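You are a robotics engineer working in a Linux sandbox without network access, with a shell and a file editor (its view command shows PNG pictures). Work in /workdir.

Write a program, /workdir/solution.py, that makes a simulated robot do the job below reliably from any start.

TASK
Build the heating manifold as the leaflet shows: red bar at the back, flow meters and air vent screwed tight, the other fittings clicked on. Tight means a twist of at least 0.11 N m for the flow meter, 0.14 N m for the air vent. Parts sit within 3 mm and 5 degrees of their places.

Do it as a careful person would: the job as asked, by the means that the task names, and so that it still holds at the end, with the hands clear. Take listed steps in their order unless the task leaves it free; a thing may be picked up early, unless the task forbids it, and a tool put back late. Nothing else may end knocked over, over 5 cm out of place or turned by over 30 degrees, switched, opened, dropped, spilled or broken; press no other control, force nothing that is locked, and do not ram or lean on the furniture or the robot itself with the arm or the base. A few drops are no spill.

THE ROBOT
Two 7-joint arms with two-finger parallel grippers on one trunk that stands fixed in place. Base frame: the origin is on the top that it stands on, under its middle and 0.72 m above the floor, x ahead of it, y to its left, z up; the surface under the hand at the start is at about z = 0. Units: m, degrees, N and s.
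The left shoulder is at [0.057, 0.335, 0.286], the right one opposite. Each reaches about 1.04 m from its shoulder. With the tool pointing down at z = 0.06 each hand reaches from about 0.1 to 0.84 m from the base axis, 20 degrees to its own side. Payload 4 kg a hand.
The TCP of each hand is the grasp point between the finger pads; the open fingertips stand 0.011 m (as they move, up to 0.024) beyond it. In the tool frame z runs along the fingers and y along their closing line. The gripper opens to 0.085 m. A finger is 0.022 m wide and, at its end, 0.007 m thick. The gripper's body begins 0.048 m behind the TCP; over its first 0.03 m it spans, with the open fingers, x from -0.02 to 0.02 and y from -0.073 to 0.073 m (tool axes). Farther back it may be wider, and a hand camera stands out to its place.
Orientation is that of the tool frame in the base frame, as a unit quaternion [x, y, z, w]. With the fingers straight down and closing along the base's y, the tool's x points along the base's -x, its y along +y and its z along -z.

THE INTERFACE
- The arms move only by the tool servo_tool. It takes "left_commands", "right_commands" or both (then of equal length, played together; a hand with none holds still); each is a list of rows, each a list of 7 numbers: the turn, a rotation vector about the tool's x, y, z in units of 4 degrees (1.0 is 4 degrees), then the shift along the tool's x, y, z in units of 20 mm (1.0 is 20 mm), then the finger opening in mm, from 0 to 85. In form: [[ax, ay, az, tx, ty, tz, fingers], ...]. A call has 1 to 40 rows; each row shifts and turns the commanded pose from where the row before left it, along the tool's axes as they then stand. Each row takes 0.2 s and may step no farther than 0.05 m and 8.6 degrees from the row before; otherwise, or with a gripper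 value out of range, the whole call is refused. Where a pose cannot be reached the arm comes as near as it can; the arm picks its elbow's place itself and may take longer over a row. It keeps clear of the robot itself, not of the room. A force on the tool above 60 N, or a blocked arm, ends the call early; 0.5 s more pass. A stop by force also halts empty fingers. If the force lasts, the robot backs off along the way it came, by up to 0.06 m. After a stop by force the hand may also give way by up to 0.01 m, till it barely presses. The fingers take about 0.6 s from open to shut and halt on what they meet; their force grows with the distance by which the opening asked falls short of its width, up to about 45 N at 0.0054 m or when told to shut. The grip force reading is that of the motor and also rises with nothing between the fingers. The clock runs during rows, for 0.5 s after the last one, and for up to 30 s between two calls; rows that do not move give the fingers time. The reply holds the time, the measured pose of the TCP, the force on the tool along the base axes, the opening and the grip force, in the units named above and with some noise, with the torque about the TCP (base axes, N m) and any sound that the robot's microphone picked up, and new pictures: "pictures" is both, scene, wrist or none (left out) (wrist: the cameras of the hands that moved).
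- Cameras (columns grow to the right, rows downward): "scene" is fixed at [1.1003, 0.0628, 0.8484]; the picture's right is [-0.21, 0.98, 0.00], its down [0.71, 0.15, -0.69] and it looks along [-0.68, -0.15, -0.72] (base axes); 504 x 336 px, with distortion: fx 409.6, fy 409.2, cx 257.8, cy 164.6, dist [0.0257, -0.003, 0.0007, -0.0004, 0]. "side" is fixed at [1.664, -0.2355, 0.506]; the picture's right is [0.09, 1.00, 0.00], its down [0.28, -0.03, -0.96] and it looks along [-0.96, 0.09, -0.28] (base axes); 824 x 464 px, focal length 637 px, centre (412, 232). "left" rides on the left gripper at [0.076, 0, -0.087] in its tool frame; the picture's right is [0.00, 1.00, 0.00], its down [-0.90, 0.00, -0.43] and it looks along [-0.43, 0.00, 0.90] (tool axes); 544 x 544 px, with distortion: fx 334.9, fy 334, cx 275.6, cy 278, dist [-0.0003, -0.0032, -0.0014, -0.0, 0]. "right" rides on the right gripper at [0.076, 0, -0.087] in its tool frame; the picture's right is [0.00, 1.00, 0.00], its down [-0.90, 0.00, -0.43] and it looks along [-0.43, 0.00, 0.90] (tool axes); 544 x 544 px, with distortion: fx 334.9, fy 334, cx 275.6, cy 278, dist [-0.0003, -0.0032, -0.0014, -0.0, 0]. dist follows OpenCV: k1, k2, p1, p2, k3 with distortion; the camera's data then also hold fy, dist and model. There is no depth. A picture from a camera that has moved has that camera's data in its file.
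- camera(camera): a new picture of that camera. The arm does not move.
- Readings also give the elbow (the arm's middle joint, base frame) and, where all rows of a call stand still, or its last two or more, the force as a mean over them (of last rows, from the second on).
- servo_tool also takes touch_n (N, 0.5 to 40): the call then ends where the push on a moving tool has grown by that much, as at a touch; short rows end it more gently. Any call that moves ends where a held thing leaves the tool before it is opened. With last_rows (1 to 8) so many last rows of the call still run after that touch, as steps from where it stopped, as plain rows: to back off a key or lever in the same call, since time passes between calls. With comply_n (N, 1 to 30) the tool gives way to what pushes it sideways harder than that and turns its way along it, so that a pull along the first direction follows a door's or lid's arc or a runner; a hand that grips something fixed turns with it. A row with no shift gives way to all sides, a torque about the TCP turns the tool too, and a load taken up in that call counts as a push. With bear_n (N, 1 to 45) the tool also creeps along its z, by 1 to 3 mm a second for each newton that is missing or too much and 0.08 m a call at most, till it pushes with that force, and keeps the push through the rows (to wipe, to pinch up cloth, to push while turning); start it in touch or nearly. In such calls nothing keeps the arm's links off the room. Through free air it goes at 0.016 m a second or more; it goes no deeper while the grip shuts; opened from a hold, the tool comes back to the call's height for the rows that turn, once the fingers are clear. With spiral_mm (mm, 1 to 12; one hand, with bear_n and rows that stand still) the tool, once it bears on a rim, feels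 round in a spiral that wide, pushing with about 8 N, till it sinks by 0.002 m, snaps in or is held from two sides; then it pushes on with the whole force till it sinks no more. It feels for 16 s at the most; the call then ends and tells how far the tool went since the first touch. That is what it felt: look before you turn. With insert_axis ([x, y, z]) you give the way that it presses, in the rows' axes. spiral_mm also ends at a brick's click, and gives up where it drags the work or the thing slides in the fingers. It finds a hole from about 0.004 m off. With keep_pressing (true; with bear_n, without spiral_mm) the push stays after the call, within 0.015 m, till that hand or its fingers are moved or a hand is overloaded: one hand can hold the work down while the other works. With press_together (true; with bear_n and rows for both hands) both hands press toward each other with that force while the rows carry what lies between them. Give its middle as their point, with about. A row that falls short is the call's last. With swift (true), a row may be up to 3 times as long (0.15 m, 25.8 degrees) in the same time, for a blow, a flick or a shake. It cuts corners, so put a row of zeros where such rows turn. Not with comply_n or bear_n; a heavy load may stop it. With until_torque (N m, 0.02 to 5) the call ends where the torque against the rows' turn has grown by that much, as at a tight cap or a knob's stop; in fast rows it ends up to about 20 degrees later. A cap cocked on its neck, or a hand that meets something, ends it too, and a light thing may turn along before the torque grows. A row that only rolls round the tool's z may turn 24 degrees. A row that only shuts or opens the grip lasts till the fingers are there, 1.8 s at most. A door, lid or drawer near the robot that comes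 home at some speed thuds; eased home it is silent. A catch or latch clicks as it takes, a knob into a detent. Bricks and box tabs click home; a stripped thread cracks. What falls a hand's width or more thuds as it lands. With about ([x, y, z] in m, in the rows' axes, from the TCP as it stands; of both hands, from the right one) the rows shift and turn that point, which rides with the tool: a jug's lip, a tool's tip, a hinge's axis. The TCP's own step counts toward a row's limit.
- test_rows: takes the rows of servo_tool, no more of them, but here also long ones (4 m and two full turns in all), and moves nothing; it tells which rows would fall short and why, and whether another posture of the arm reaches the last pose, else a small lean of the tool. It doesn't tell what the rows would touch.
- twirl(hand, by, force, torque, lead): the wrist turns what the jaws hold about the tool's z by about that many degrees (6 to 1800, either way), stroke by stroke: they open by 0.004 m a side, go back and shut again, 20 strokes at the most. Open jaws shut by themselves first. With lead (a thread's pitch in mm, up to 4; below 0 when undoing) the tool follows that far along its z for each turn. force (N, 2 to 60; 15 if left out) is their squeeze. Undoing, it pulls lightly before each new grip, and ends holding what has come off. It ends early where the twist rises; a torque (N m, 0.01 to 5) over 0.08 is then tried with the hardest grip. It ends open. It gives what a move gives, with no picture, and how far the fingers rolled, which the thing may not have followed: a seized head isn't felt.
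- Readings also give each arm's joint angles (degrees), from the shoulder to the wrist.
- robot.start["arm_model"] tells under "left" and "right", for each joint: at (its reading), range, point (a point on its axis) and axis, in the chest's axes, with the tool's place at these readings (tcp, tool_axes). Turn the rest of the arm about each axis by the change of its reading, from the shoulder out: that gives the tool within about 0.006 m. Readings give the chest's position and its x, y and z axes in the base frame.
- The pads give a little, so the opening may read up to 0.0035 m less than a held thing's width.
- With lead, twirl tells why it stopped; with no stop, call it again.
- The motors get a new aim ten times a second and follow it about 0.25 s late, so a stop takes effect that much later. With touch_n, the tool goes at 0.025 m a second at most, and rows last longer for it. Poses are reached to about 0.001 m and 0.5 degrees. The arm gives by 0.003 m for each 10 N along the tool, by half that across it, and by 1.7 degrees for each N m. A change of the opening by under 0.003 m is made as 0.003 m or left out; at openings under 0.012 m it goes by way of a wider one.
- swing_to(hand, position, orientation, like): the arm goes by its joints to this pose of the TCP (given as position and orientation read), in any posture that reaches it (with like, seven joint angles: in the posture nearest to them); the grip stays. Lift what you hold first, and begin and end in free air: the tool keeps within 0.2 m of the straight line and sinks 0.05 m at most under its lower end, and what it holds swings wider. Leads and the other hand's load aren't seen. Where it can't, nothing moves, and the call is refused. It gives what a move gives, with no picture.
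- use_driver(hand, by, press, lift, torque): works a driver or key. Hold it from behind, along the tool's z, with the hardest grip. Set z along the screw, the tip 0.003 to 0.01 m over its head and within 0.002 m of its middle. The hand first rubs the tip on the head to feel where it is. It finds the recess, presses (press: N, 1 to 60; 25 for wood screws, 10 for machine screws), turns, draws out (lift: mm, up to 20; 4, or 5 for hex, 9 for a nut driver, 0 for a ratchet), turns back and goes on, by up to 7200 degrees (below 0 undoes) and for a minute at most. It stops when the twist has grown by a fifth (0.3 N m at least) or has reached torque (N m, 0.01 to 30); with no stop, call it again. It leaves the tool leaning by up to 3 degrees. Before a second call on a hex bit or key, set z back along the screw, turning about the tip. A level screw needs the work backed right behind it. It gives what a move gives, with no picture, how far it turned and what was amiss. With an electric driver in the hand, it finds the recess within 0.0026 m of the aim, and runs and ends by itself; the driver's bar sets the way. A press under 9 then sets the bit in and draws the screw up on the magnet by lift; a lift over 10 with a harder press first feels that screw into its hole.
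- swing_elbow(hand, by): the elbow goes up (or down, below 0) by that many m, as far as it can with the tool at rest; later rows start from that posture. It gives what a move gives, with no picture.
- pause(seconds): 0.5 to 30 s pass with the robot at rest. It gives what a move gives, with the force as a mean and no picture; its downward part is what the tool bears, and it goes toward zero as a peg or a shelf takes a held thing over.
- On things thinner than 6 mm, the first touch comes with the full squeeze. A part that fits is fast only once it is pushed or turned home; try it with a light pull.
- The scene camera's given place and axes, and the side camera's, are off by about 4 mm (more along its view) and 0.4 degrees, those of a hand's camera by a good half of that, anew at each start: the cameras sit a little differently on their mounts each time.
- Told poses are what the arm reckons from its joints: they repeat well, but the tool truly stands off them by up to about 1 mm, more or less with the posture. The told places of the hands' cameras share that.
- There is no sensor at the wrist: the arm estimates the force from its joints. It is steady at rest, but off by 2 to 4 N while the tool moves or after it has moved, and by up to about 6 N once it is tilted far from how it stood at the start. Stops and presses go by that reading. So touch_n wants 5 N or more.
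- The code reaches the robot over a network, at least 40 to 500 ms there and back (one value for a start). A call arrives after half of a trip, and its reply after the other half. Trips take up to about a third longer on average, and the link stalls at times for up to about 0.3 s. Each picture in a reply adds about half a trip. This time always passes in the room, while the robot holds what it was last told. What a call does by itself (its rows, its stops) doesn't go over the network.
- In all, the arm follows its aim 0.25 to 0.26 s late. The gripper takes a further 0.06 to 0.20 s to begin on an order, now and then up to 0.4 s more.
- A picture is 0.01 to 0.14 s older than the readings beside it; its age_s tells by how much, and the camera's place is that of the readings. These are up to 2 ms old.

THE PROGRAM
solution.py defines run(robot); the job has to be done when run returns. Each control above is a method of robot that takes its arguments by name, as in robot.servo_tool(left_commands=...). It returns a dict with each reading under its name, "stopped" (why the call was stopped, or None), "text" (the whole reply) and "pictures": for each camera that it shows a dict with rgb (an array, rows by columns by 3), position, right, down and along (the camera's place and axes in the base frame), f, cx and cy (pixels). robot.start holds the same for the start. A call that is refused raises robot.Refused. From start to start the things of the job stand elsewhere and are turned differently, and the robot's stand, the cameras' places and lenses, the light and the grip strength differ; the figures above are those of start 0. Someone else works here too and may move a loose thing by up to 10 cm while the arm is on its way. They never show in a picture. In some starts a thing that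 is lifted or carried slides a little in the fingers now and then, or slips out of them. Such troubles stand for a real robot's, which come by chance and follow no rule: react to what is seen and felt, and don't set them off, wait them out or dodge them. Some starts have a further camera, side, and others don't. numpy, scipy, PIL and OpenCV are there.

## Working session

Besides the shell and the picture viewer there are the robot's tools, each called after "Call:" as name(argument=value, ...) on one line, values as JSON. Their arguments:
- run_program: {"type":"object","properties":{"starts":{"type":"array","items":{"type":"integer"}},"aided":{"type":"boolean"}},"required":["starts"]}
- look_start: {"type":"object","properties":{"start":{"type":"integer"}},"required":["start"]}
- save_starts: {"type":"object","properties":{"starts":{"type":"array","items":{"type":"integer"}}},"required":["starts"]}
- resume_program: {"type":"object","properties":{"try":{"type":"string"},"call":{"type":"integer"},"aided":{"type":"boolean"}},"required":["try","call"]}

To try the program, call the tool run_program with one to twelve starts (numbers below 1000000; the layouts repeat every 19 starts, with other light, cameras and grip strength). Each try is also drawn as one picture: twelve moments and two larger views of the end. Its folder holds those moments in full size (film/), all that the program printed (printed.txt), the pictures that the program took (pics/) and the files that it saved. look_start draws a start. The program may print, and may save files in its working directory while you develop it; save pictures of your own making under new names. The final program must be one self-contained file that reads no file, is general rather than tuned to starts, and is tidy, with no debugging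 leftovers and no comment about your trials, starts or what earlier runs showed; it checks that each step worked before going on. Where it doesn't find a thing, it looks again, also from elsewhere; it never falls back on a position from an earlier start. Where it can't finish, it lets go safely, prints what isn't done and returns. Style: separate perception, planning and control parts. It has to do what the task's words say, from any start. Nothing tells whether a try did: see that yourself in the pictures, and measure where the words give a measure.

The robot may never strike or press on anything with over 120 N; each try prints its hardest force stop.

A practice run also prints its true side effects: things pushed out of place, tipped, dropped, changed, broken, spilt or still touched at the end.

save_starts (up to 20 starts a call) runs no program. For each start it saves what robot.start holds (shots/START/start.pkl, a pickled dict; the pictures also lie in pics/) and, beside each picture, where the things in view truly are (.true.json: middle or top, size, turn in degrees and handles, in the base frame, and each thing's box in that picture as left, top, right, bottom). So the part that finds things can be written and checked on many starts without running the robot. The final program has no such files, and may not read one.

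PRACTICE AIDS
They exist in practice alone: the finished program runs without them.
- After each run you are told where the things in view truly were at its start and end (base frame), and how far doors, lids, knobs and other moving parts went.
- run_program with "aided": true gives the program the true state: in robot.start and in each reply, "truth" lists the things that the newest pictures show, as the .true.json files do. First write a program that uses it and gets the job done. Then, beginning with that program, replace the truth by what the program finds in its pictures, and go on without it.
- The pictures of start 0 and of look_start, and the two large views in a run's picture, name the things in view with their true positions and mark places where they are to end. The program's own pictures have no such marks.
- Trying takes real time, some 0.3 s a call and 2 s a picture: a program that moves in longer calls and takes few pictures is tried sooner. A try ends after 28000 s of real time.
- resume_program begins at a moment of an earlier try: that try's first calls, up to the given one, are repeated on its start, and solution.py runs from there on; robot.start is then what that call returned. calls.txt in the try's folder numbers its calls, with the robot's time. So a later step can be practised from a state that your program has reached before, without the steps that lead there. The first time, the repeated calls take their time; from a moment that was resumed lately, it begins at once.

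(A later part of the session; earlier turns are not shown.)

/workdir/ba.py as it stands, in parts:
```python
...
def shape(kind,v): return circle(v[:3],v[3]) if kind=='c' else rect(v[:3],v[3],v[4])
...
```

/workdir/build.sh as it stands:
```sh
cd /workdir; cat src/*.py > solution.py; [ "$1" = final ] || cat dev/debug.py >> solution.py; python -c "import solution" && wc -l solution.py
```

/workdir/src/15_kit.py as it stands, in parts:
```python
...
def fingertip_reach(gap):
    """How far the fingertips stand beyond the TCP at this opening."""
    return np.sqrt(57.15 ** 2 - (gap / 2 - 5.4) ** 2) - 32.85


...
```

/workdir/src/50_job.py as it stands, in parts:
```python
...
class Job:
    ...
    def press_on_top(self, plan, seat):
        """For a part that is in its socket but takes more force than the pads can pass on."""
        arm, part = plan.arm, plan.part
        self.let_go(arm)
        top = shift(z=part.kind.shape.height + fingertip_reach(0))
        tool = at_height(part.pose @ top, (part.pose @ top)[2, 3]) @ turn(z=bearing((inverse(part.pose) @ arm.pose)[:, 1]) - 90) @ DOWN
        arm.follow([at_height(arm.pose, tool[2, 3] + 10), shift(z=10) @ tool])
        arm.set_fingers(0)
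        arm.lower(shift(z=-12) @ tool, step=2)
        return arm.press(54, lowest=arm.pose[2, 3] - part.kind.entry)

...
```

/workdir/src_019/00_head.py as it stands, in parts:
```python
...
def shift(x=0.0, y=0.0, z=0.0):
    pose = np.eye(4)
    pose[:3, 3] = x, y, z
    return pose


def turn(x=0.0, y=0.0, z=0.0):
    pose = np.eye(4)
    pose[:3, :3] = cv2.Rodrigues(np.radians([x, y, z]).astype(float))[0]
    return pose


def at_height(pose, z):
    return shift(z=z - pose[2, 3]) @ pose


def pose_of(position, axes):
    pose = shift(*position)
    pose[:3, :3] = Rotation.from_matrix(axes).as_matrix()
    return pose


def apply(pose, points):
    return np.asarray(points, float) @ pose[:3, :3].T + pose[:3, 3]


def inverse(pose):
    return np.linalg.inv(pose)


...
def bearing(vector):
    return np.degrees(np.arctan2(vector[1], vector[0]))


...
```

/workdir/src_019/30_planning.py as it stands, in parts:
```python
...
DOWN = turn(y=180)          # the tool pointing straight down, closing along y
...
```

```bash
cd /workdir; python - <<'E'
def sub(f,a,b):
    s=open(f).read(); assert s.count(a)==1,(f,a,s.count(a)); open(f,'w').write(s.replace(a,b))
sub('src/50_job.py','''        top = shift(z=part.kind.shape.height + fingertip_reach(0))
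        tool = at_height(part.pose @ top, (part.pose @ top)[2, 3]) @ turn(z=bearing((inverse(part.pose) @ arm.pose)[:, 1]) - 90) @ DOWN
''','''        tool = pose_of(apply(part.pose, (0, 0, part.kind.shape.height)), arm.pose[:3, :3]) @ shift(z=-fingertip_reach(0))
''')
E
sh build.sh
```

```text
1281 solution.py
```

Call:
run_program(starts=[1,3,5,6,7,8,9,10,12,13,14,30], aided=true)

```text
start 1: the program ran to its end; ended at 1629 s after 466 calls; force stops 0; side effects: none; picture: runs/020_start1/film.png
truly, at the start (base frame, m): flow bar middle [0.483, -0.026, 0.056], turned 135.0 degrees; return bar middle [0.534, 0.025, 0.056], turned 135.0 degrees; bar clamp middle [0.643, -0.205, 0.031], turned 135.0 degrees; bar clamp middle [0.677, -0.239, 0.031], turned 135.0 degrees; bar clamp middle [0.711, -0.273, 0.031], turned 135.0 degrees; bar clamp middle [0.745, -0.307, 0.031], turned 135.0 degrees; flow meter middle [0.187, 0.032, 0.052], turned 135.0 degrees; valve actuator middle [0.529, -0.313, 0.044], turned 135.0 degrees; flow meter middle [0.144, 0.076, 0.052], turned 135.0 degrees; valve actuator middle [0.582, -0.366, 0.044], turned 135.0 degrees; flow meter middle [0.1, 0.119, 0.052], turned 135.0 degrees; valve actuator middle [0.582, -0.26, 0.044], turned 135.0 degrees; flow meter middle [0.235, 0.08, 0.052], turned 135.0 degrees; valve actuator middle [0.635, -0.313, 0.044], turned 135.0 degrees; dial thermometer middle [0.301, 0.152, 0.033], turned 135.0 degrees; red valve handle middle [0.711, -0.159, 0.028], turned 135.0 degrees
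truly, at the end (base frame, m): flow bar middle [0.363, -0.145, 0.066], turned 135.0 degrees; return bar middle [0.422, -0.085, 0.066], turned 135.0 degrees; bar clamp middle [0.321, 0.016, 0.076], turned -45.0 degrees; bar clamp middle [0.262, -0.044, 0.076], turned -45.0 degrees; bar clamp middle [0.478, -0.141, 0.076], turned -45.0 degrees; bar clamp middle [0.419, -0.201, 0.076], turned 135.0 degrees; flow meter middle [0.358, -0.14, 0.113], turned 139.0 degrees; valve actuator middle [0.346, -0.01, 0.106], turned 135.0 degrees; flow meter middle [0.322, -0.105, 0.113], turned 136.0 degrees; valve actuator middle [0.382, -0.045, 0.106], turned 135.0 degrees; flow meter middle [0.287, -0.07, 0.113], turned 136.0 degrees; valve actuator middle [0.417, -0.08, 0.106], turned 134.0 degrees; flow meter middle [0.393, -0.175, 0.113], turned 136.0 degrees; valve actuator middle [0.453, -0.115, 0.106], turned 134.0 degrees; dial thermometer middle [0.506, -0.168, 0.094], turned 134.0 degrees; red valve handle middle [0.476, -0.257, 0.1], turned 135.0 degrees
53] 
    r t1607 6r  (-190.5,-52.3,120.1|-1.2|12.2,0.1) F[ 5.2  6.  24.2] g15.9 q[ 46  37  36 100 -14  43 -53] heard: snap
    r t1609 4r  (-190.6,-52.2,120.2|-1.2|12.2,0.1) F[ 2.8  2.2 10.5] g15.9 q[ 46  37  36 100 -14  43 -53] 
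    r t1611 3r  (-190.4,-52.2,120.3|-1.1|12.3,-0.0) F[ 1.5 -0.4  2.6] g15.9 q[ 46  37  36 100 -14  43 -54] 
    r t1612 1r  (-190.5,-52.1,118.8|-1.1|12.3,-0.0) F[-0.3 -1.6  0.9] g28.1 q[ 46  37  36 100 -14  43 -54] 
    r t1614 6r  (-190.3,-51.2,149.3|-0.6|11.5,-0.3) F[ 0.7 -1.7  1.6] g28.1 q[ 46  34  36  98 -12  48 -53] 
    r t1616 1r pictures (-190.3,-51.2,149.3|-0.6|11.5,-0.3) F[ 0.7 -1.7  1.7] g28.1 q[ 46  34  36  98 -12  48 -53] 
  LOC blue valve handle (-194.5,-51.0,90.1|-1.0|-0.0,0.0) d[ 0.1 -0.1  0.1] s0.75
    r t1620 17r  (50.6,-89.7,259.6|-0.1|0.2,0.1) F[ 1.8 -1.   1.7] g28.1 q[ 68  25  34  86 -15  72 -77] 
    r t1629 40r  (-368.1,349.3,385.3|-85.7|0.2,0.2) F[ 0.6 -0.1  2.1] g28.1 q[  4  22  70  77 -21  94 -68] 
                                                                                                                                                                                                                                                                                                                                                                                                                                                                                                                                                                                                                                                                                                                                                                                                                                                                                                                                                                                                                                                                                                                                                                                                                                                                                                                                                                                                                                                                                                                                                            
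END t1629 real 2554 cpu 25 open 0

start 3: the program ran to its end; ended at 1573 s after 484 calls; force stops 0; side effects: none; picture: runs/020_start3/film.png
truly, at the start (base frame, m): flow bar middle [0.518, 0.01, 0.056], turned 135.0 degrees; return bar middle [0.569, 0.06, 0.056], turned 135.0 degrees; bar clamp middle [0.679, -0.17, 0.031], turned 135.0 degrees; bar clamp middle [0.713, -0.204, 0.031], turned 135.0 degrees; bar clamp middle [0.747, -0.238, 0.031], turned 135.0 degrees; bar clamp middle [0.781, -0.272, 0.031], turned 135.0 degrees; flow meter middle [0.223, 0.067, 0.052], turned 135.0 degrees; valve actuator middle [0.564, -0.277, 0.044], turned 135.0 degrees; flow meter middle [0.179, 0.111, 0.052], turned 135.0 degrees; valve actuator middle [0.617, -0.33, 0.044], turned 135.0 degrees; flow meter middle [0.135, 0.155, 0.052], turned 135.0 degrees; valve actuator middle [0.617, -0.224, 0.044], turned 135.0 degrees; flow meter middle [0.271, 0.115, 0.052], turned 135.0 degrees; valve actuator middle [0.67, -0.277, 0.044], turned 135.0 degrees; dial thermometer middle [0.336, 0.187, 0.033], turned 135.0 degrees; red valve handle middle [0.746, -0.124, 0.028], turned 135.0 degrees
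truly, at the end (base frame, m): flow bar middle [0.399, -0.11, 0.066], turned 135.0 degrees; return bar middle [0.458, -0.05, 0.066], turned 135.0 degrees; bar clamp middle [0.357, 0.051, 0.076], turned -46.0 degrees; bar clamp middle [0.297, -0.009, 0.076], turned 135.0 degrees; bar clamp middle [0.514, -0.106, 0.076], turned -45.0 degrees; bar clamp middle [0.454, -0.166, 0.076], turned -45.0 degrees; flow meter middle [0.394, -0.105, 0.113], turned 137.0 degrees; valve actuator middle [0.382, 0.025, 0.106], turned 135.0 degrees; flow meter middle [0.358, -0.07, 0.113], turned 137.0 degrees; valve actuator middle [0.417, -0.01, 0.106], turned 135.0 degrees; flow meter middle [0.323, -0.035, 0.113], turned 137.0 degrees; valve actuator middle [0.453, -0.045, 0.106], turned 135.0 degrees; flow meter middle [0.429, -0.14, 0.113], turned 137.0 degrees; valve actuator middle [0.488, -0.08, 0.106], turned 135.0 degrees; dial thermometer middle [0.542, -0.133, 0.094], turned 135.0 degrees; red valve handle middle [0.512, -0.222, 0.1], turned 134.0 degrees
42 -70] heard: snap
    r t1553 5r  (-193.4,-52.3,118.8|-0.1|19.9,0.3) F[ 0.9  3.6 12.6] g15.8 q[ 50  41  32  94  -2  42 -70] 
    r t1554 3r  (-193.3,-52.2,119.0|-0.1|19.9,0.3) F[-0.2  1.5  5.1] g15.8 q[ 50  41  32  94  -2  42 -70] 
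    r t1556 1r  (-193.2,-52.2,118.9|-0.1|19.9,0.2) F[ 0.4  1.  -0.6] g28.1 q[ 50  41  32  94  -2  42 -70] 
    r t1558 6r  (-193.1,-53.1,146.5|0.4|19.2,0.1) F[ 1.5  1.2 -1.1] g28.1 q[ 50  38  32  92  -2  47 -68] 
    r t1559 1r pictures (-193.1,-53.1,146.5|0.4|19.2,0.1) F[ 1.4  1.3 -1.2] g28.1 q[ 50  38  32  92  -2  47 -68] 
  LOC blue valve handle (-201.5,-52.8,90.1|-0.1|-0.0,-0.0) d[0.1 0.1 0.1] s0.73
    r t1563 16r  (25.1,-90.7,259.8|-0.0|0.2,0.1) F[ 1.   0.7 -0.2] g28.1 q[ 58  31  25  75 -13  76 -78] 
    r t1572 40r  (-381.2,396.4,387.0|-84.2|-0.3,-0.1) F[ 0.9  1.1 -1.1] g28.1 q[ -1  21  61  76 -18  94 -70] 
    r t1573 1r  (-381.2,396.4,387.0|-84.2|-0.3,-0.1) F[ 0.8  1.2 -1. ] g28.1 q[ -1  21  61  76 -18  94 -70] 
                                                                                                                                                                                                                                                                                                                                                                                                                                                                                                                                                                                                                                                                                                                                                                                                                                                                                                                                                                                                                                                                                                                                                                                                                                                                                                                                                                                                                                                                                                                                                            
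END t1573 real 2485 cpu 25 open 0

start 5: the program ran to its end; ended at 1447 s after 460 calls; force stops 0; side effects: none; picture: runs/020_start5/film.png
truly, at the start (base frame, m): flow bar middle [0.518, 0.009, 0.056], turned 135.0 degrees; return bar middle [0.569, 0.06, 0.056], turned 135.0 degrees; bar clamp middle [0.679, -0.17, 0.031], turned 135.0 degrees; bar clamp middle [0.713, -0.204, 0.031], turned 135.0 degrees; bar clamp middle [0.747, -0.238, 0.031], turned 135.0 degrees; bar clamp middle [0.781, -0.272, 0.031], turned 135.0 degrees; flow meter middle [0.223, 0.067, 0.052], turned 135.0 degrees; valve actuator middle [0.564, -0.277, 0.044], turned 135.0 degrees; flow meter middle [0.179, 0.111, 0.052], turned 135.0 degrees; valve actuator middle [0.617, -0.33, 0.044], turned 135.0 degrees; flow meter middle [0.135, 0.155, 0.052], turned 135.0 degrees; valve actuator middle [0.617, -0.224, 0.044], turned 135.0 degrees; flow meter middle [0.271, 0.115, 0.052], turned 135.0 degrees; valve actuator middle [0.67, -0.277, 0.044], turned 135.0 degrees; dial thermometer middle [0.336, 0.187, 0.033], turned 135.0 degrees; red valve handle middle [0.746, -0.124, 0.028], turned 135.0 degrees
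truly, at the end (base frame, m): flow bar middle [0.398, -0.11, 0.066], turned 135.0 degrees; return bar middle [0.458, -0.05, 0.066], turned 135.0 degrees; bar clamp middle [0.356, 0.051, 0.076], turned -45.0 degrees; bar clamp middle [0.297, -0.009, 0.076], turned -45.0 degrees; bar clamp middle [0.513, -0.106, 0.076], turned -45.0 degrees; bar clamp middle [0.454, -0.166, 0.076], turned 135.0 degrees; flow meter middle [0.393, -0.105, 0.113], turned 137.0 degrees; valve actuator middle [0.381, 0.025, 0.106], turned 135.0 degrees; flow meter middle [0.357, -0.069, 0.113], turned 138.0 degrees; valve actuator middle [0.417, -0.01, 0.106], turned 139.0 degrees; flow meter middle [0.322, -0.034, 0.113], turned 137.0 degrees; valve actuator middle [0.452, -0.045, 0.106], turned 135.0 degrees; flow meter middle [0.428, -0.14, 0.113], turned 137.0 degrees; valve actuator middle [0.488, -0.08, 0.106], turned 135.0 degrees; dial thermometer middle [0.541, -0.133, 0.094], turned 132.0 degrees; red valve handle middle [0.51, -0.222, 0.1], turned 134.0 degrees
2  95 -23  46 -52] 
    r t1427 4r  (-172.4,-42.5,120.1|-0.0|20.2,0.2) F[2.8 0.3 7.2] g16.1 q[ 61  47  52  95 -23  46 -52] 
    r t1428 3r  (-172.5,-42.5,120.2|0.1|20.2,0.2) F[ 2.2 -2.5  2.8] g16.1 q[ 61  47  52  95 -23  46 -52] 
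    r t1430 1r  (-172.4,-42.4,120.1|-0.0|20.2,0.2) F[ 1.1 -1.7 -1. ] g27.9 q[ 61  47  52  95 -23  46 -52] 
    r t1432 6r  (-172.4,-43.0,148.0|0.0|19.6,-0.3) F[ 1.1  0.5 -1.9] g27.9 q[ 61  45  54  92 -21  50 -52] 
    r t1433 1r pictures (-172.5,-42.9,148.0|0.0|19.6,-0.3) F[ 0.9  0.5 -1.9] g27.9 q[ 61  45  54  92 -21  50 -52] 
  LOC blue valve handle (-180.1,-43.4,90.0|0.3|-0.0,-0.0) d[-0.2 -0.8 -0. ] s0.68
    r t1437 16r  (50.7,-89.8,260.4|0.1|-0.3,-0.1) F[ 0.9  0.2 -1.3] g27.9 q[ 70  37  50  73 -28  82 -68] 
    r t1446 40r  (-359.2,407.0,385.0|-83.8|-0.1,0.0) F[ 1.1 -0.3  0.5] g27.9 q[  5  24  74  77 -24  96 -64] 
    r t1447 2r  (-359.1,406.9,385.1|-83.8|-0.0,-0.0) F[ 1.1 -0.3  0.5] g27.9 q[  5  24  74  77 -23  96 -64] 
                                                                                                                                                                                                                                                                                                                                                                                                                                                                                                                                                                                                                                                                                                                                                                                                                                                                                                                                                                                                                                                                                                                                                                                                                                                                                                                                                                                                                                                                                                                                                            
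END t1447 real 2214 cpu 22 open 0

start 6: the program ran to its end; ended at 1616 s after 483 calls; force stops 0; side effects: none; picture: runs/020_start6/film.png
truly, at the start (base frame, m): flow bar middle [0.573, 0.14, 0.056], turned 90.0 degrees; return bar middle [0.645, 0.14, 0.056], turned 90.0 degrees; bar clamp middle [0.56, -0.1, 0.031], turned 90.0 degrees; bar clamp middle [0.56, -0.148, 0.031], turned 90.0 degrees; bar clamp middle [0.56, -0.196, 0.031], turned 90.0 degrees; bar clamp middle [0.56, -0.244, 0.031], turned 90.0 degrees; flow meter middle [0.405, 0.39, 0.052], turned 90.0 degrees; valve actuator middle [0.403, -0.095, 0.044], turned 90.0 degrees; flow meter middle [0.405, 0.452, 0.052], turned 90.0 degrees; valve actuator middle [0.403, -0.17, 0.044], turned 90.0 degrees; flow meter middle [0.405, 0.514, 0.052], turned 90.0 degrees; valve actuator middle [0.478, -0.095, 0.044], turned 90.0 degrees; flow meter middle [0.473, 0.39, 0.052], turned 90.0 degrees; valve actuator middle [0.478, -0.17, 0.044], turned 90.0 degrees; dial thermometer middle [0.57, 0.395, 0.033], turned 90.0 degrees; red valve handle middle [0.64, -0.115, 0.028], turned 90.0 degrees
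truly, at the end (base frame, m): flow bar middle [0.404, 0.141, 0.066], turned 90.0 degrees; return bar middle [0.488, 0.14, 0.066], turned 90.0 degrees; bar clamp middle [0.488, 0.284, 0.076], turned -90.0 degrees; bar clamp middle [0.404, 0.284, 0.076], turned 90.0 degrees; bar clamp middle [0.488, 0.062, 0.076], turned 91.0 degrees; bar clamp middle [0.404, 0.062, 0.076], turned 90.0 degrees; flow meter middle [0.404, 0.148, 0.113], turned 93.0 degrees; valve actuator middle [0.488, 0.247, 0.106], turned 91.0 degrees; flow meter middle [0.404, 0.198, 0.113], turned 92.0 degrees; valve actuator middle [0.488, 0.197, 0.106], turned 91.0 degrees; flow meter middle [0.404, 0.248, 0.113], turned 92.0 degrees; valve actuator middle [0.488, 0.147, 0.106], turned 90.0 degrees; flow meter middle [0.405, 0.098, 0.113], turned 93.0 degrees; valve actuator middle [0.489, 0.097, 0.106], turned 91.0 degrees; dial thermometer middle [0.489, 0.022, 0.094], turned 90.0 degrees; red valve handle middle [0.405, -0.018, 0.1], turned 89.0 degrees
.6  6.8 28.8] g16.1 q[34 40 -2 85  2 55 54] 
    r t1597 6r  (-186.9,-48.5,116.9|-179.0|-0.2,0.1) F[-6.1  8.2 33.1] g16.1 q[34 40 -2 85  2 55 54] heard: snap
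    r t1599 5r  (-186.7,-48.5,117.0|-179.1|-0.1,0.1) F[-2.9  3.2 16. ] g16.1 q[34 40 -2 85  2 55 54] 
    r t1600 4r  (-186.7,-48.5,117.1|-179.1|-0.1,0.1) F[0.4 0.  6.7] g16.1 q[34 40 -2 85  2 55 54] 
    r t1602 1r  (-186.6,-48.5,117.1|-179.1|-0.0,-0.0) F[-0.1 -0.9  1.6] g28.0 q[34 40 -2 85  2 55 54] 
    r t1604 6r  (-188.0,-47.1,144.8|-179.6|-0.1,0.1) F[ 0.  -0.9 -0.6] g28.0 q[34 38 -2 83  2 58 53] 
    r t1605 1r pictures (-188.0,-47.1,144.7|-179.6|-0.1,0.1) F[ 0.  -0.9 -0.5] g28.0 q[34 38 -2 83  2 58 53] 
  LOC blue valve handle (-186.7,-47.5,89.9|0.9|0.0,0.0) d[ 0.8 -0.2 -0.1] s0.53
    r t1609 13r  (-350.3,-89.9,260.0|-180.0|0.2,0.0) F[ 0.7  0.  -0.8] g28.0 q[16 27 -2 80  1 73 72] 
    r t1616 32r  (-771.2,57.9,384.2|121.9|-0.2,-0.1) F[ 0.8 -0.2  0.5] g28.0 q[-23  15  24  75  -6  91  79] 
                                                                                                                                                                                                                                                                                                                                                                                                                                                                                                                                                                                                                                                                                                                                                                                                                                                                                                                                                                                                                                                                                                                                                                                                                                                                                                                                                                                                                                                                                                                                                            
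END t1616 real 2536 cpu 25 open 0

start 7: the program ran to its end; ended at 1470 s after 480 calls; force stops 0; side effects: none; picture: runs/020_start7/film.png
truly, at the start (base frame, m): flow bar middle [0.518, 0.01, 0.056], turned 135.0 degrees; return bar middle [0.569, 0.06, 0.056], turned 135.0 degrees; bar clamp middle [0.679, -0.17, 0.031], turned 135.0 degrees; bar clamp middle [0.713, -0.204, 0.031], turned 135.0 degrees; bar clamp middle [0.747, -0.238, 0.031], turned 135.0 degrees; bar clamp middle [0.781, -0.272, 0.031], turned 135.0 degrees; flow meter middle [0.223, 0.067, 0.052], turned 135.0 degrees; valve actuator middle [0.564, -0.277, 0.044], turned 135.0 degrees; flow meter middle [0.179, 0.111, 0.052], turned 135.0 degrees; valve actuator middle [0.617, -0.33, 0.044], turned 135.0 degrees; flow meter middle [0.135, 0.155, 0.052], turned 135.0 degrees; valve actuator middle [0.617, -0.224, 0.044], turned 135.0 degrees; flow meter middle [0.271, 0.115, 0.052], turned 135.0 degrees; valve actuator middle [0.67, -0.277, 0.044], turned 135.0 degrees; dial thermometer middle [0.336, 0.187, 0.033], turned 135.0 degrees; red valve handle middle [0.746, -0.124, 0.028], turned 135.0 degrees
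truly, at the end (base frame, m): flow bar middle [0.399, -0.11, 0.066], turned 135.0 degrees; return bar middle [0.458, -0.051, 0.066], turned 135.0 degrees; bar clamp middle [0.357, 0.051, 0.076], turned -45.0 degrees; bar clamp middle [0.297, -0.009, 0.076], turned 135.0 degrees; bar clamp middle [0.514, -0.106, 0.076], turned -45.0 degrees; bar clamp middle [0.454, -0.166, 0.076], turned 135.0 degrees; flow meter middle [0.393, -0.105, 0.113], turned 137.0 degrees; valve actuator middle [0.382, 0.025, 0.106], turned 135.0 degrees; flow meter middle [0.323, -0.034, 0.113], turned 137.0 degrees; valve actuator middle [0.417, -0.01, 0.106], turned 135.0 degrees; flow meter middle [0.358, -0.07, 0.113], turned 137.0 degrees; valve actuator middle [0.453, -0.045, 0.106], turned 128.0 degrees; flow meter middle [0.429, -0.14, 0.113], turned 133.0 degrees; valve actuator middle [0.489, -0.08, 0.106], turned 140.0 degrees; dial thermometer middle [0.542, -0.133, 0.094], turned 135.0 degrees; red valve handle middle [0.511, -0.222, 0.1], turned 134.0 degrees
  44 -58] heard: snap
    r t1451 4r  (-185.7,-49.9,119.8|-0.2|20.0,0.1) F[ 1.4  3.4 10.4] g16.0 q[ 57  44  45  94 -15  44 -58] 
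    r t1452 3r  (-185.7,-49.9,119.8|-0.2|20.0,0.1) F[0.1 1.7 4.3] g16.0 q[ 57  44  45  94 -15  44 -58] 
    r t1454 1r  (-185.7,-49.9,119.8|-0.2|20.0,0.1) F[-0.6  0.5  0.2] g28.1 q[ 57  44  45  94 -15  44 -58] 
    r t1456 6r  (-185.9,-50.7,147.4|-0.2|19.7,-0.2) F[0.1 1.1 0.1] g28.1 q[ 57  42  46  92 -14  48 -58] 
    r t1456 1r pictures (-185.9,-50.7,147.4|-0.2|19.7,-0.2) F[0.1 1.1 0.1] g28.1 q[ 57  42  46  92 -14  48 -58] 
  LOC blue valve handle (-193.7,-50.8,90.0|-0.3|0.0,-0.0) d[ 0.2 -0.2 -0. ] s0.66
    r t1460 16r  (48.8,-91.8,261.1|-0.3|-0.3,0.0) F[-2.  -2.  -1.5] g28.1 q[ 67  34  41  74 -22  80 -72] 
    r t1469 40r  (-368.3,400.6,385.3|-85.6|-0.1,-0.1) F[-0.6 -1.1 -2.1] g28.1 q[  4  23  71  77 -22  95 -67] 
    r t1470 2r  (-368.2,400.6,385.4|-85.6|-0.1,-0.1) F[-0.4 -1.1 -2. ] g28.1 q[  4  23  71  77 -22  95 -67] 
                                                                                                                                                                                                                                                                                                                                                                                                                                                                                                                                                                                                                                                                                                                                                                                                                                                                                                                                                                                                                                                                                                                                                                                                                                                                                                                                                                                                                                                                                                                                                            
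END t1470 real 2344 cpu 25 open 0

start 8: the program ran to its end; ended at 564 s after 221 calls; force stops 0; side effects: none; picture: runs/020_start8/film.png
truly, at the start (base frame, m): flow bar middle [0.573, 0.14, 0.056], turned 90.0 degrees; return bar middle [0.645, 0.14, 0.056], turned 90.0 degrees; bar clamp middle [0.56, -0.1, 0.031], turned 90.0 degrees; bar clamp middle [0.56, -0.148, 0.031], turned 90.0 degrees; bar clamp middle [0.56, -0.196, 0.031], turned 90.0 degrees; bar clamp middle [0.56, -0.244, 0.031], turned 90.0 degrees; flow meter middle [0.405, 0.39, 0.052], turned 90.0 degrees; valve actuator middle [0.403, -0.095, 0.044], turned 90.0 degrees; flow meter middle [0.405, 0.452, 0.052], turned 90.0 degrees; valve actuator middle [0.403, -0.17, 0.044], turned 90.0 degrees; flow meter middle [0.405, 0.514, 0.052], turned 90.0 degrees; valve actuator middle [0.478, -0.095, 0.044], turned 90.0 degrees; flow meter middle [0.473, 0.39, 0.052], turned 90.0 degrees; valve actuator middle [0.478, -0.17, 0.044], turned 90.0 degrees; dial thermometer middle [0.57, 0.395, 0.033], turned 90.0 degrees; red valve handle middle [0.64, -0.115, 0.028], turned 90.0 degrees
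truly, at the end (base frame, m): flow bar middle [0.404, 0.141, 0.066], turned 90.0 degrees; return bar middle [0.488, 0.141, 0.066], turned 90.0 degrees; bar clamp middle [0.488, 0.285, 0.076], turned -90.0 degrees; bar clamp middle [0.404, 0.285, 0.076], turned 90.0 degrees; bar clamp middle [0.489, 0.067, 0.075], turned -90.0 degrees; bar clamp middle [0.404, 0.063, 0.076], turned -90.0 degrees; flow meter middle [0.405, 0.39, 0.052], turned 90.0 degrees; valve actuator middle [0.403, -0.095, 0.044], turned 90.0 degrees; flow meter middle [0.405, 0.452, 0.052], turned 90.0 degrees; valve actuator middle [0.403, -0.17, 0.044], turned 90.0 degrees; flow meter middle [0.405, 0.514, 0.052], turned 90.0 degrees; valve actuator middle [0.478, -0.095, 0.044], turned 90.0 degrees; flow meter middle [0.473, 0.39, 0.052], turned 90.0 degrees; valve actuator middle [0.478, -0.17, 0.044], turned 90.0 degrees; dial thermometer middle [0.57, 0.395, 0.033], turned 90.0 degrees; red valve handle middle [0.64, -0.115, 0.028], turned 90.0 degrees
0  92] 
    r t560 32r  (-350.8,-91.3,259.6|179.8|0.2,-0.0) F[-0.6  1.8  2.3] g84.8 q[26 28 14 79 -6 74 77] 
    r t563 10r  (-250.0,-169.4,225.7|179.8|0.2,-0.2) F[-0.3  2.   0.9] g84.8 q[29 45 12 54 -8 82 70] 
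    r t564 1r pictures (-250.0,-169.3,225.7|179.8|0.2,-0.0) F[-0.3  2.   0.8] g84.8 q[29 45 12 54 -8 82 70] 
  DET bar clamp 0.4s (205.4,-39.3,18.0|113.2|0.0,-0.0)
!! MISHAP no bar clamp can be reached t564
bar clamp at x = -111 mm on the return bar: no bar clamp can be reached
!! MISHAP no bar clamp can be reached t564
bar clamp at x = -111 mm on the return bar: no bar clamp can be reached
!! MISHAP no bar clamp can be reached t564
bar clamp at x = -111 mm on the return bar: no bar clamp can be reached
!! MISHAP no bar clamp can be reached t564
bar clamp at x = -111 mm on the return bar: no bar clamp can be reached
!! MISHAP gave up on the bar clamp at x = -111 mm on the return bar t564
gave up on the bar clamp at x = -111 mm on the return bar
                                                                                                                                                                                                                                                                                                                                                                                                                                                                                                                                                                                                                                                                                                                                                                                                                                                                                                                                                                                                                                                                                                                                                                                                                                                                                                                                                                                                                                                                                                                                                            
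END t564 real 864 cpu 23 open 14

start 9: the program ran to its end; ended at 1235 s after 368 calls; force stops 0; side effects: loop manifold head1 is still touched; picture: runs/020_start9/film.png
truly, at the start (base frame, m): flow bar middle [0.518, 0.01, 0.056], turned 135.0 degrees; return bar middle [0.569, 0.06, 0.056], turned 135.0 degrees; bar clamp middle [0.679, -0.17, 0.031], turned 135.0 degrees; bar clamp middle [0.713, -0.204, 0.031], turned 135.0 degrees; bar clamp middle [0.747, -0.238, 0.031], turned 135.0 degrees; bar clamp middle [0.781, -0.272, 0.031], turned 135.0 degrees; flow meter middle [0.223, 0.067, 0.052], turned 135.0 degrees; valve actuator middle [0.564, -0.277, 0.044], turned 135.0 degrees; flow meter middle [0.179, 0.111, 0.052], turned 135.0 degrees; valve actuator middle [0.617, -0.33, 0.044], turned 135.0 degrees; flow meter middle [0.135, 0.155, 0.052], turned 135.0 degrees; valve actuator middle [0.617, -0.224, 0.044], turned 135.0 degrees; flow meter middle [0.271, 0.115, 0.052], turned 135.0 degrees; valve actuator middle [0.67, -0.277, 0.044], turned 135.0 degrees; dial thermometer middle [0.336, 0.187, 0.033], turned 135.0 degrees; red valve handle middle [0.746, -0.124, 0.028], turned 135.0 degrees
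truly, at the end (base frame, m): flow bar middle [0.397, -0.111, 0.066], turned 135.0 degrees; return bar middle [0.458, -0.052, 0.066], turned 135.0 degrees; bar clamp middle [0.356, 0.05, 0.076], turned -45.0 degrees; bar clamp middle [0.296, -0.009, 0.076], turned -45.0 degrees; bar clamp middle [0.513, -0.107, 0.076], turned -45.0 degrees; bar clamp middle [0.453, -0.166, 0.076], turned 135.0 degrees; flow meter middle [0.392, -0.105, 0.113], turned 138.0 degrees; valve actuator middle [0.564, -0.277, 0.044], turned 135.0 degrees; flow meter middle [0.357, -0.07, 0.113], turned 132.0 degrees; valve actuator middle [0.446, -0.04, 0.159], turned 126.0 degrees; flow meter middle [0.322, -0.035, 0.113], turned 137.0 degrees; valve actuator middle [0.453, -0.046, 0.106], turned 134.0 degrees; flow meter middle [0.427, -0.141, 0.113], turned 137.0 degrees; valve actuator middle [0.488, -0.082, 0.106], turned 135.0 degrees; dial thermometer middle [0.336, 0.187, 0.033], turned 135.0 degrees; red valve handle middle [0.746, -0.124, 0.028], turned 135.0 degrees
|0.2|0.5,-0.0) F[ 1.3 -1.1 -1.5] g39.9 q[ 68  32  41  90 -22  67 -67] 
  HELD valve actuator  (22.6,-45.9,175.4|-0.2|-0.1,-0.1) d[ 0.  -0.2 -0. ] rot[-0.  0.  0.] err[-10.3   0.9  10.9] tilt 51 s 0.37 0.41 0.40
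  LOC return bar (5.5,-45.4,46.0|-0.3|-0.0,0.0) d[-3.   1.1  0. ] s0.29 err[0.5 0.7 0. ] tilt 0
    r t1233 6r  (-8.2,-46.7,174.1|-0.0|-0.2,0.2) F[8.7 3.3 7.8] g39.6 q[ 62  34  41  92 -25  63 -60] 
    r t1234 3r  (-12.2,-46.7,173.4|0.4|-0.0,-0.0) F[11.5  3.4 10.9] g39.6 q[ 62  35  41  92 -25  63 -59] 
    r t1235 12r touch_n (-13.0,-46.4,173.0|0.3|0.6,0.0) F[ 2.2 -0.5 -0.7] g39.6 q[ 62  35  41  92 -24  62 -60] stopped in row 4 (right hand): TOUCH; 
!! MISHAP the valve actuator met something above its seat t1235
valve actuator at x = -25 mm on the return bar: the valve actuator met something above its seat
!! MISHAP gave up on the valve actuator at x = -25 mm on the return bar t1235
gave up on the valve actuator at x = -25 mm on the return bar
                                                                                                                                                                                                                                                                                                                                                                                                                                                                                                                                                                                                                                                                                                                                                                                                                                                                                                                                                                                                                                                                                                                                                                                                                                                                                                                                                                                                                                                                                                                                                            
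END t1235 real 2016 cpu 28 open 7

start 10: the program ran to its end; ended at 1481 s after 460 calls; force stops 0; side effects: none; picture: runs/020_start10/film.png
truly, at the start (base frame, m): flow bar middle [0.518, 0.009, 0.056], turned 135.0 degrees; return bar middle [0.569, 0.06, 0.056], turned 135.0 degrees; bar clamp middle [0.679, -0.17, 0.031], turned 135.0 degrees; bar clamp middle [0.713, -0.204, 0.031], turned 135.0 degrees; bar clamp middle [0.747, -0.238, 0.031], turned 135.0 degrees; bar clamp middle [0.781, -0.272, 0.031], turned 135.0 degrees; flow meter middle [0.223, 0.067, 0.052], turned 135.0 degrees; valve actuator middle [0.564, -0.277, 0.044], turned 135.0 degrees; flow meter middle [0.179, 0.111, 0.052], turned 135.0 degrees; valve actuator middle [0.617, -0.33, 0.044], turned 135.0 degrees; flow meter middle [0.135, 0.155, 0.052], turned 135.0 degrees; valve actuator middle [0.617, -0.224, 0.044], turned 135.0 degrees; flow meter middle [0.271, 0.115, 0.052], turned 135.0 degrees; valve actuator middle [0.67, -0.277, 0.044], turned 135.0 degrees; dial thermometer middle [0.336, 0.187, 0.033], turned 135.0 degrees; red valve handle middle [0.746, -0.124, 0.028], turned 135.0 degrees
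truly, at the end (base frame, m): flow bar middle [0.399, -0.11, 0.066], turned 135.0 degrees; return bar middle [0.458, -0.05, 0.066], turned 135.0 degrees; bar clamp middle [0.357, 0.051, 0.076], turned 134.0 degrees; bar clamp middle [0.297, -0.009, 0.076], turned 135.0 degrees; bar clamp middle [0.514, -0.106, 0.076], turned -45.0 degrees; bar clamp middle [0.454, -0.166, 0.076], turned -45.0 degrees; flow meter middle [0.394, -0.105, 0.113], turned 137.0 degrees; valve actuator middle [0.381, 0.025, 0.106], turned 135.0 degrees; flow meter middle [0.358, -0.07, 0.113], turned 137.0 degrees; valve actuator middle [0.417, -0.01, 0.106], turned 135.0 degrees; flow meter middle [0.323, -0.035, 0.113], turned 137.0 degrees; valve actuator middle [0.452, -0.045, 0.106], turned 134.0 degrees; flow meter middle [0.429, -0.14, 0.113], turned 137.0 degrees; valve actuator middle [0.488, -0.08, 0.106], turned 135.0 degrees; dial thermometer middle [0.541, -0.133, 0.094], turned 135.0 degrees; red valve handle middle [0.512, -0.222, 0.1], turned 135.0 degrees
0] heard: snap
    r t1461 4r  (-195.0,-43.2,120.7|-0.7|19.7,-0.1) F[1.1 1.8 8.8] g16.0 q[ 49  40  31  94  -1  43 -70] 
    r t1463 3r  (-195.0,-43.2,120.7|-0.6|19.7,-0.0) F[0.3 0.1 3. ] g16.0 q[ 49  40  31  94  -1  43 -70] 
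    r t1464 1r  (-195.1,-43.0,119.6|-0.6|19.7,-0.0) F[-0.4 -0.2 -0.3] g28.0 q[ 49  40  31  94  -1  43 -70] 
    r t1466 6r  (-195.4,-42.5,149.1|-0.6|19.7,-0.0) F[-1.1 -2.6 -0.9] g28.0 q[ 50  38  32  92   0  47 -70] 
    r t1467 1r pictures (-195.4,-42.5,149.2|-0.6|19.7,-0.0) F[-0.9 -2.3 -1.1] g28.0 q[ 50  38  32  92   0  47 -70] 
  LOC blue valve handle (-202.8,-41.9,90.0|-0.7|-0.0,-0.0) d[ 0.1 -0.1  0. ] s0.71
    r t1471 17r  (50.0,-90.2,261.3|-0.2|-0.3,-0.1) F[-0.2 -0.5 -0.6] g28.0 q[ 59  32  23  73 -13  78 -81] 
    r t1480 40r  (-379.4,405.0,385.6|-86.3|-0.1,-0.3) F[ 0.4 -1.  -0.9] g28.0 q[  0  20  61  76 -18  94 -72] 
    r t1481 2r  (-379.3,404.9,385.7|-86.3|0.0,-0.3) F[ 0.4 -0.7 -0.9] g28.0 q[  0  20  61  76 -18  94 -72] 
                                                                                                                                                                                                                                                                                                                                                                                                                                                                                                                                                                                                                                                                                                                                                                                                                                                                                                                                                                                                                                                                                                                                                                                                                                                                                                                                                                                                                                                                                                                                                            
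END t1481 real 2315 cpu 25 open 0

start 12: the program ran to its end; ended at 1579 s after 486 calls; force stops 0; side effects: none; picture: runs/020_start12/film.png
truly, at the start (base frame, m): flow bar middle [0.518, 0.009, 0.056], turned 135.0 degrees; return bar middle [0.569, 0.06, 0.056], turned 135.0 degrees; bar clamp middle [0.679, -0.17, 0.031], turned 135.0 degrees; bar clamp middle [0.713, -0.204, 0.031], turned 135.0 degrees; bar clamp middle [0.747, -0.238, 0.031], turned 135.0 degrees; bar clamp middle [0.781, -0.272, 0.031], turned 135.0 degrees; flow meter middle [0.223, 0.067, 0.052], turned 135.0 degrees; valve actuator middle [0.564, -0.277, 0.044], turned 135.0 degrees; flow meter middle [0.179, 0.111, 0.052], turned 135.0 degrees; valve actuator middle [0.617, -0.33, 0.044], turned 135.0 degrees; flow meter middle [0.135, 0.155, 0.052], turned 135.0 degrees; valve actuator middle [0.617, -0.224, 0.044], turned 135.0 degrees; flow meter middle [0.271, 0.115, 0.052], turned 135.0 degrees; valve actuator middle [0.67, -0.277, 0.044], turned 135.0 degrees; dial thermometer middle [0.336, 0.187, 0.033], turned 135.0 degrees; red valve handle middle [0.746, -0.124, 0.028], turned 135.0 degrees
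truly, at the end (base frame, m): flow bar middle [0.399, -0.111, 0.066], turned 135.0 degrees; return bar middle [0.458, -0.05, 0.066], turned 135.0 degrees; bar clamp middle [0.357, 0.051, 0.076], turned -45.0 degrees; bar clamp middle [0.297, -0.009, 0.076], turned 135.0 degrees; bar clamp middle [0.514, -0.106, 0.076], turned 135.0 degrees; bar clamp middle [0.454, -0.166, 0.076], turned -45.0 degrees; flow meter middle [0.393, -0.106, 0.113], turned 136.0 degrees; valve actuator middle [0.381, 0.025, 0.106], turned 135.0 degrees; flow meter middle [0.358, -0.07, 0.113], turned 137.0 degrees; valve actuator middle [0.417, -0.01, 0.106], turned 135.0 degrees; flow meter middle [0.322, -0.035, 0.113], turned 138.0 degrees; valve actuator middle [0.452, -0.045, 0.106], turned 136.0 degrees; flow meter middle [0.429, -0.141, 0.113], turned 137.0 degrees; valve actuator middle [0.488, -0.08, 0.106], turned 135.0 degrees; dial thermometer middle [0.541, -0.133, 0.094], turned 135.0 degrees; red valve handle middle [0.511, -0.223, 0.1], turned 135.0 degrees
7] heard: snap
    r t1558 4r  (-186.0,-50.1,120.1|-0.3|20.3,-0.3) F[ 2.8  3.8 10. ] g15.9 q[ 58  45  47  94 -17  45 -57] 
    r t1560 3r  (-186.1,-50.0,120.1|-0.3|20.1,-0.3) F[2.  2.5 5.8] g15.9 q[ 58  45  47  94 -17  45 -57] 
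    r t1561 1r  (-186.1,-50.0,120.1|-0.3|20.1,-0.3) F[ 0.7  0.6 -0.6] g28.1 q[ 58  45  47  94 -17  45 -57] 
    r t1563 6r  (-186.3,-48.9,147.8|0.3|19.5,-0.2) F[ 1.3  0.6 -1.2] g28.1 q[ 58  42  48  92 -16  49 -56] 
    r t1564 1r pictures (-186.4,-49.0,147.7|0.3|19.5,-0.2) F[ 1.1  0.4 -1.4] g28.1 q[ 58  42  48  92 -16  49 -56] 
  LOC blue valve handle (-194.4,-48.6,90.0|-0.2|-0.0,-0.0) d[-0.  -0.1 -0. ] s0.71
    r t1568 16r  (50.2,-89.6,259.8|-0.1|-0.1,0.2) F[ 0.1  0.1 -0.4] g28.1 q[ 69  35  44  75 -24  79 -72] 
    r t1577 40r  (-372.5,398.0,385.3|-86.0|-0.0,-0.0) F[ 0.4 -2.  -1.2] g28.1 q[  4  24  72  76 -23  95 -67] 
    r t1578 2r  (-372.3,397.8,385.4|-85.9|0.1,-0.0) F[ 0.8 -1.9 -1.1] g28.1 q[  4  24  72  76 -23  95 -67] 
                                                                                                                                                                                                                                                                                                                                                                                                                                                                                                                                                                                                                                                                                                                                                                                                                                                                                                                                                                                                                                                                                                                                                                                                                                                                                                                                                                                                                                                                                                                                                            
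END t1578 real 2392 cpu 27 open 0

start 13: the program ran to its end; ended at 435 s after 184 calls; force stops 0; side effects: loop manifold clamp2 is still touched; picture: runs/020_start13/film.png
truly, at the start (base frame, m): flow bar middle [0.518, 0.009, 0.056], turned 135.0 degrees; return bar middle [0.569, 0.06, 0.056], turned 135.0 degrees; bar clamp middle [0.679, -0.17, 0.031], turned 135.0 degrees; bar clamp middle [0.713, -0.204, 0.031], turned 135.0 degrees; bar clamp middle [0.747, -0.238, 0.031], turned 135.0 degrees; bar clamp middle [0.781, -0.272, 0.031], turned 135.0 degrees; flow meter middle [0.223, 0.067, 0.052], turned 135.0 degrees; valve actuator middle [0.564, -0.277, 0.044], turned 135.0 degrees; flow meter middle [0.179, 0.111, 0.052], turned 135.0 degrees; valve actuator middle [0.617, -0.33, 0.044], turned 135.0 degrees; flow meter middle [0.135, 0.155, 0.052], turned 135.0 degrees; valve actuator middle [0.617, -0.224, 0.044], turned 135.0 degrees; flow meter middle [0.271, 0.115, 0.052], turned 135.0 degrees; valve actuator middle [0.67, -0.277, 0.044], turned 135.0 degrees; dial thermometer middle [0.336, 0.187, 0.033], turned 135.0 degrees; red valve handle middle [0.746, -0.124, 0.028], turned 135.0 degrees
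truly, at the end (base frame, m): flow bar middle [0.398, -0.11, 0.066], turned 135.0 degrees; return bar middle [0.456, -0.05, 0.066], turned 135.0 degrees; bar clamp middle [0.679, -0.17, 0.031], turned 135.0 degrees; bar clamp middle [0.299, -0.01, 0.075], turned -45.0 degrees; bar clamp middle [0.299, -0.01, 0.101], turned -45.0 degrees; bar clamp middle [0.781, -0.272, 0.031], turned 135.0 degrees; flow meter middle [0.223, 0.067, 0.052], turned 135.0 degrees; valve actuator middle [0.564, -0.277, 0.044], turned 135.0 degrees; flow meter middle [0.179, 0.111, 0.052], turned 135.0 degrees; valve actuator middle [0.617, -0.33, 0.044], turned 135.0 degrees; flow meter middle [0.135, 0.155, 0.052], turned 135.0 degrees; valve actuator middle [0.617, -0.224, 0.044], turned 135.0 degrees; flow meter middle [0.271, 0.115, 0.052], turned 135.0 degrees; valve actuator middle [0.67, -0.277, 0.044], turned 135.0 degrees; dial thermometer middle [0.336, 0.188, 0.033], turned 135.0 degrees; red valve handle middle [0.746, -0.124, 0.028], turned 135.0 degrees
8  48  64  35] 
    r t430 6r  (63.8,40.6,129.0|179.9|0.1,0.1) F[ 0.4 -0.6 -0.3] g47.9 q[  5  46 -70 110  50  62  39] 
    r t431 1r pictures (63.9,40.6,129.0|179.9|0.1,0.1) F[ 0.5 -0.5 -0.5] g47.9 q[  5  46 -70 110  50  62  39] 
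  HELD bar clamp  (63.6,41.5,104.5|-0.3|0.0,-0.0) d[-0.  -0.2 -0. ] rot[ 0.  0. -0.] err[1.  0.7 2.7] tilt 0 s 0.71 0.73
  LOC flow bar (-7.7,41.6,46.4|-0.3|-0.0,-0.0) d[0.  0.  0.4] s0.83 err[-0.7  0.7  0.4] tilt 0
    r t433 5r  (103.4,40.0,129.4|179.9|0.1,0.1) F[ 0.1  0.3 -0.5] g47.9 q[ 11  46 -70 109  50  62  34] 
    r t435 7r touch_n (102.7,40.3,114.2|179.9|0.1,0.1) F[-0.4  0.1  0.3] g47.9 q[ 12  47 -68 110  52  60  33] stopped in row 7 (right hand): TOUCH; 
!! MISHAP the bar clamp met something above its seat t435
bar clamp at x = 111 mm on the flow bar: the bar clamp met something above its seat
!! MISHAP gave up on the bar clamp at x = 111 mm on the flow bar t435
gave up on the bar clamp at x = 111 mm on the flow bar
                                                                                                                                                                                                                                                                                                                                                                                                                                                                                                                                                                                                                                                                                                                                                                                                                                                                                                                                                                                                                                                                                                                                                                                                                                                                                                                                                                                                                                                                                                                                                            
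END t435 real 746 cpu 21 open 17

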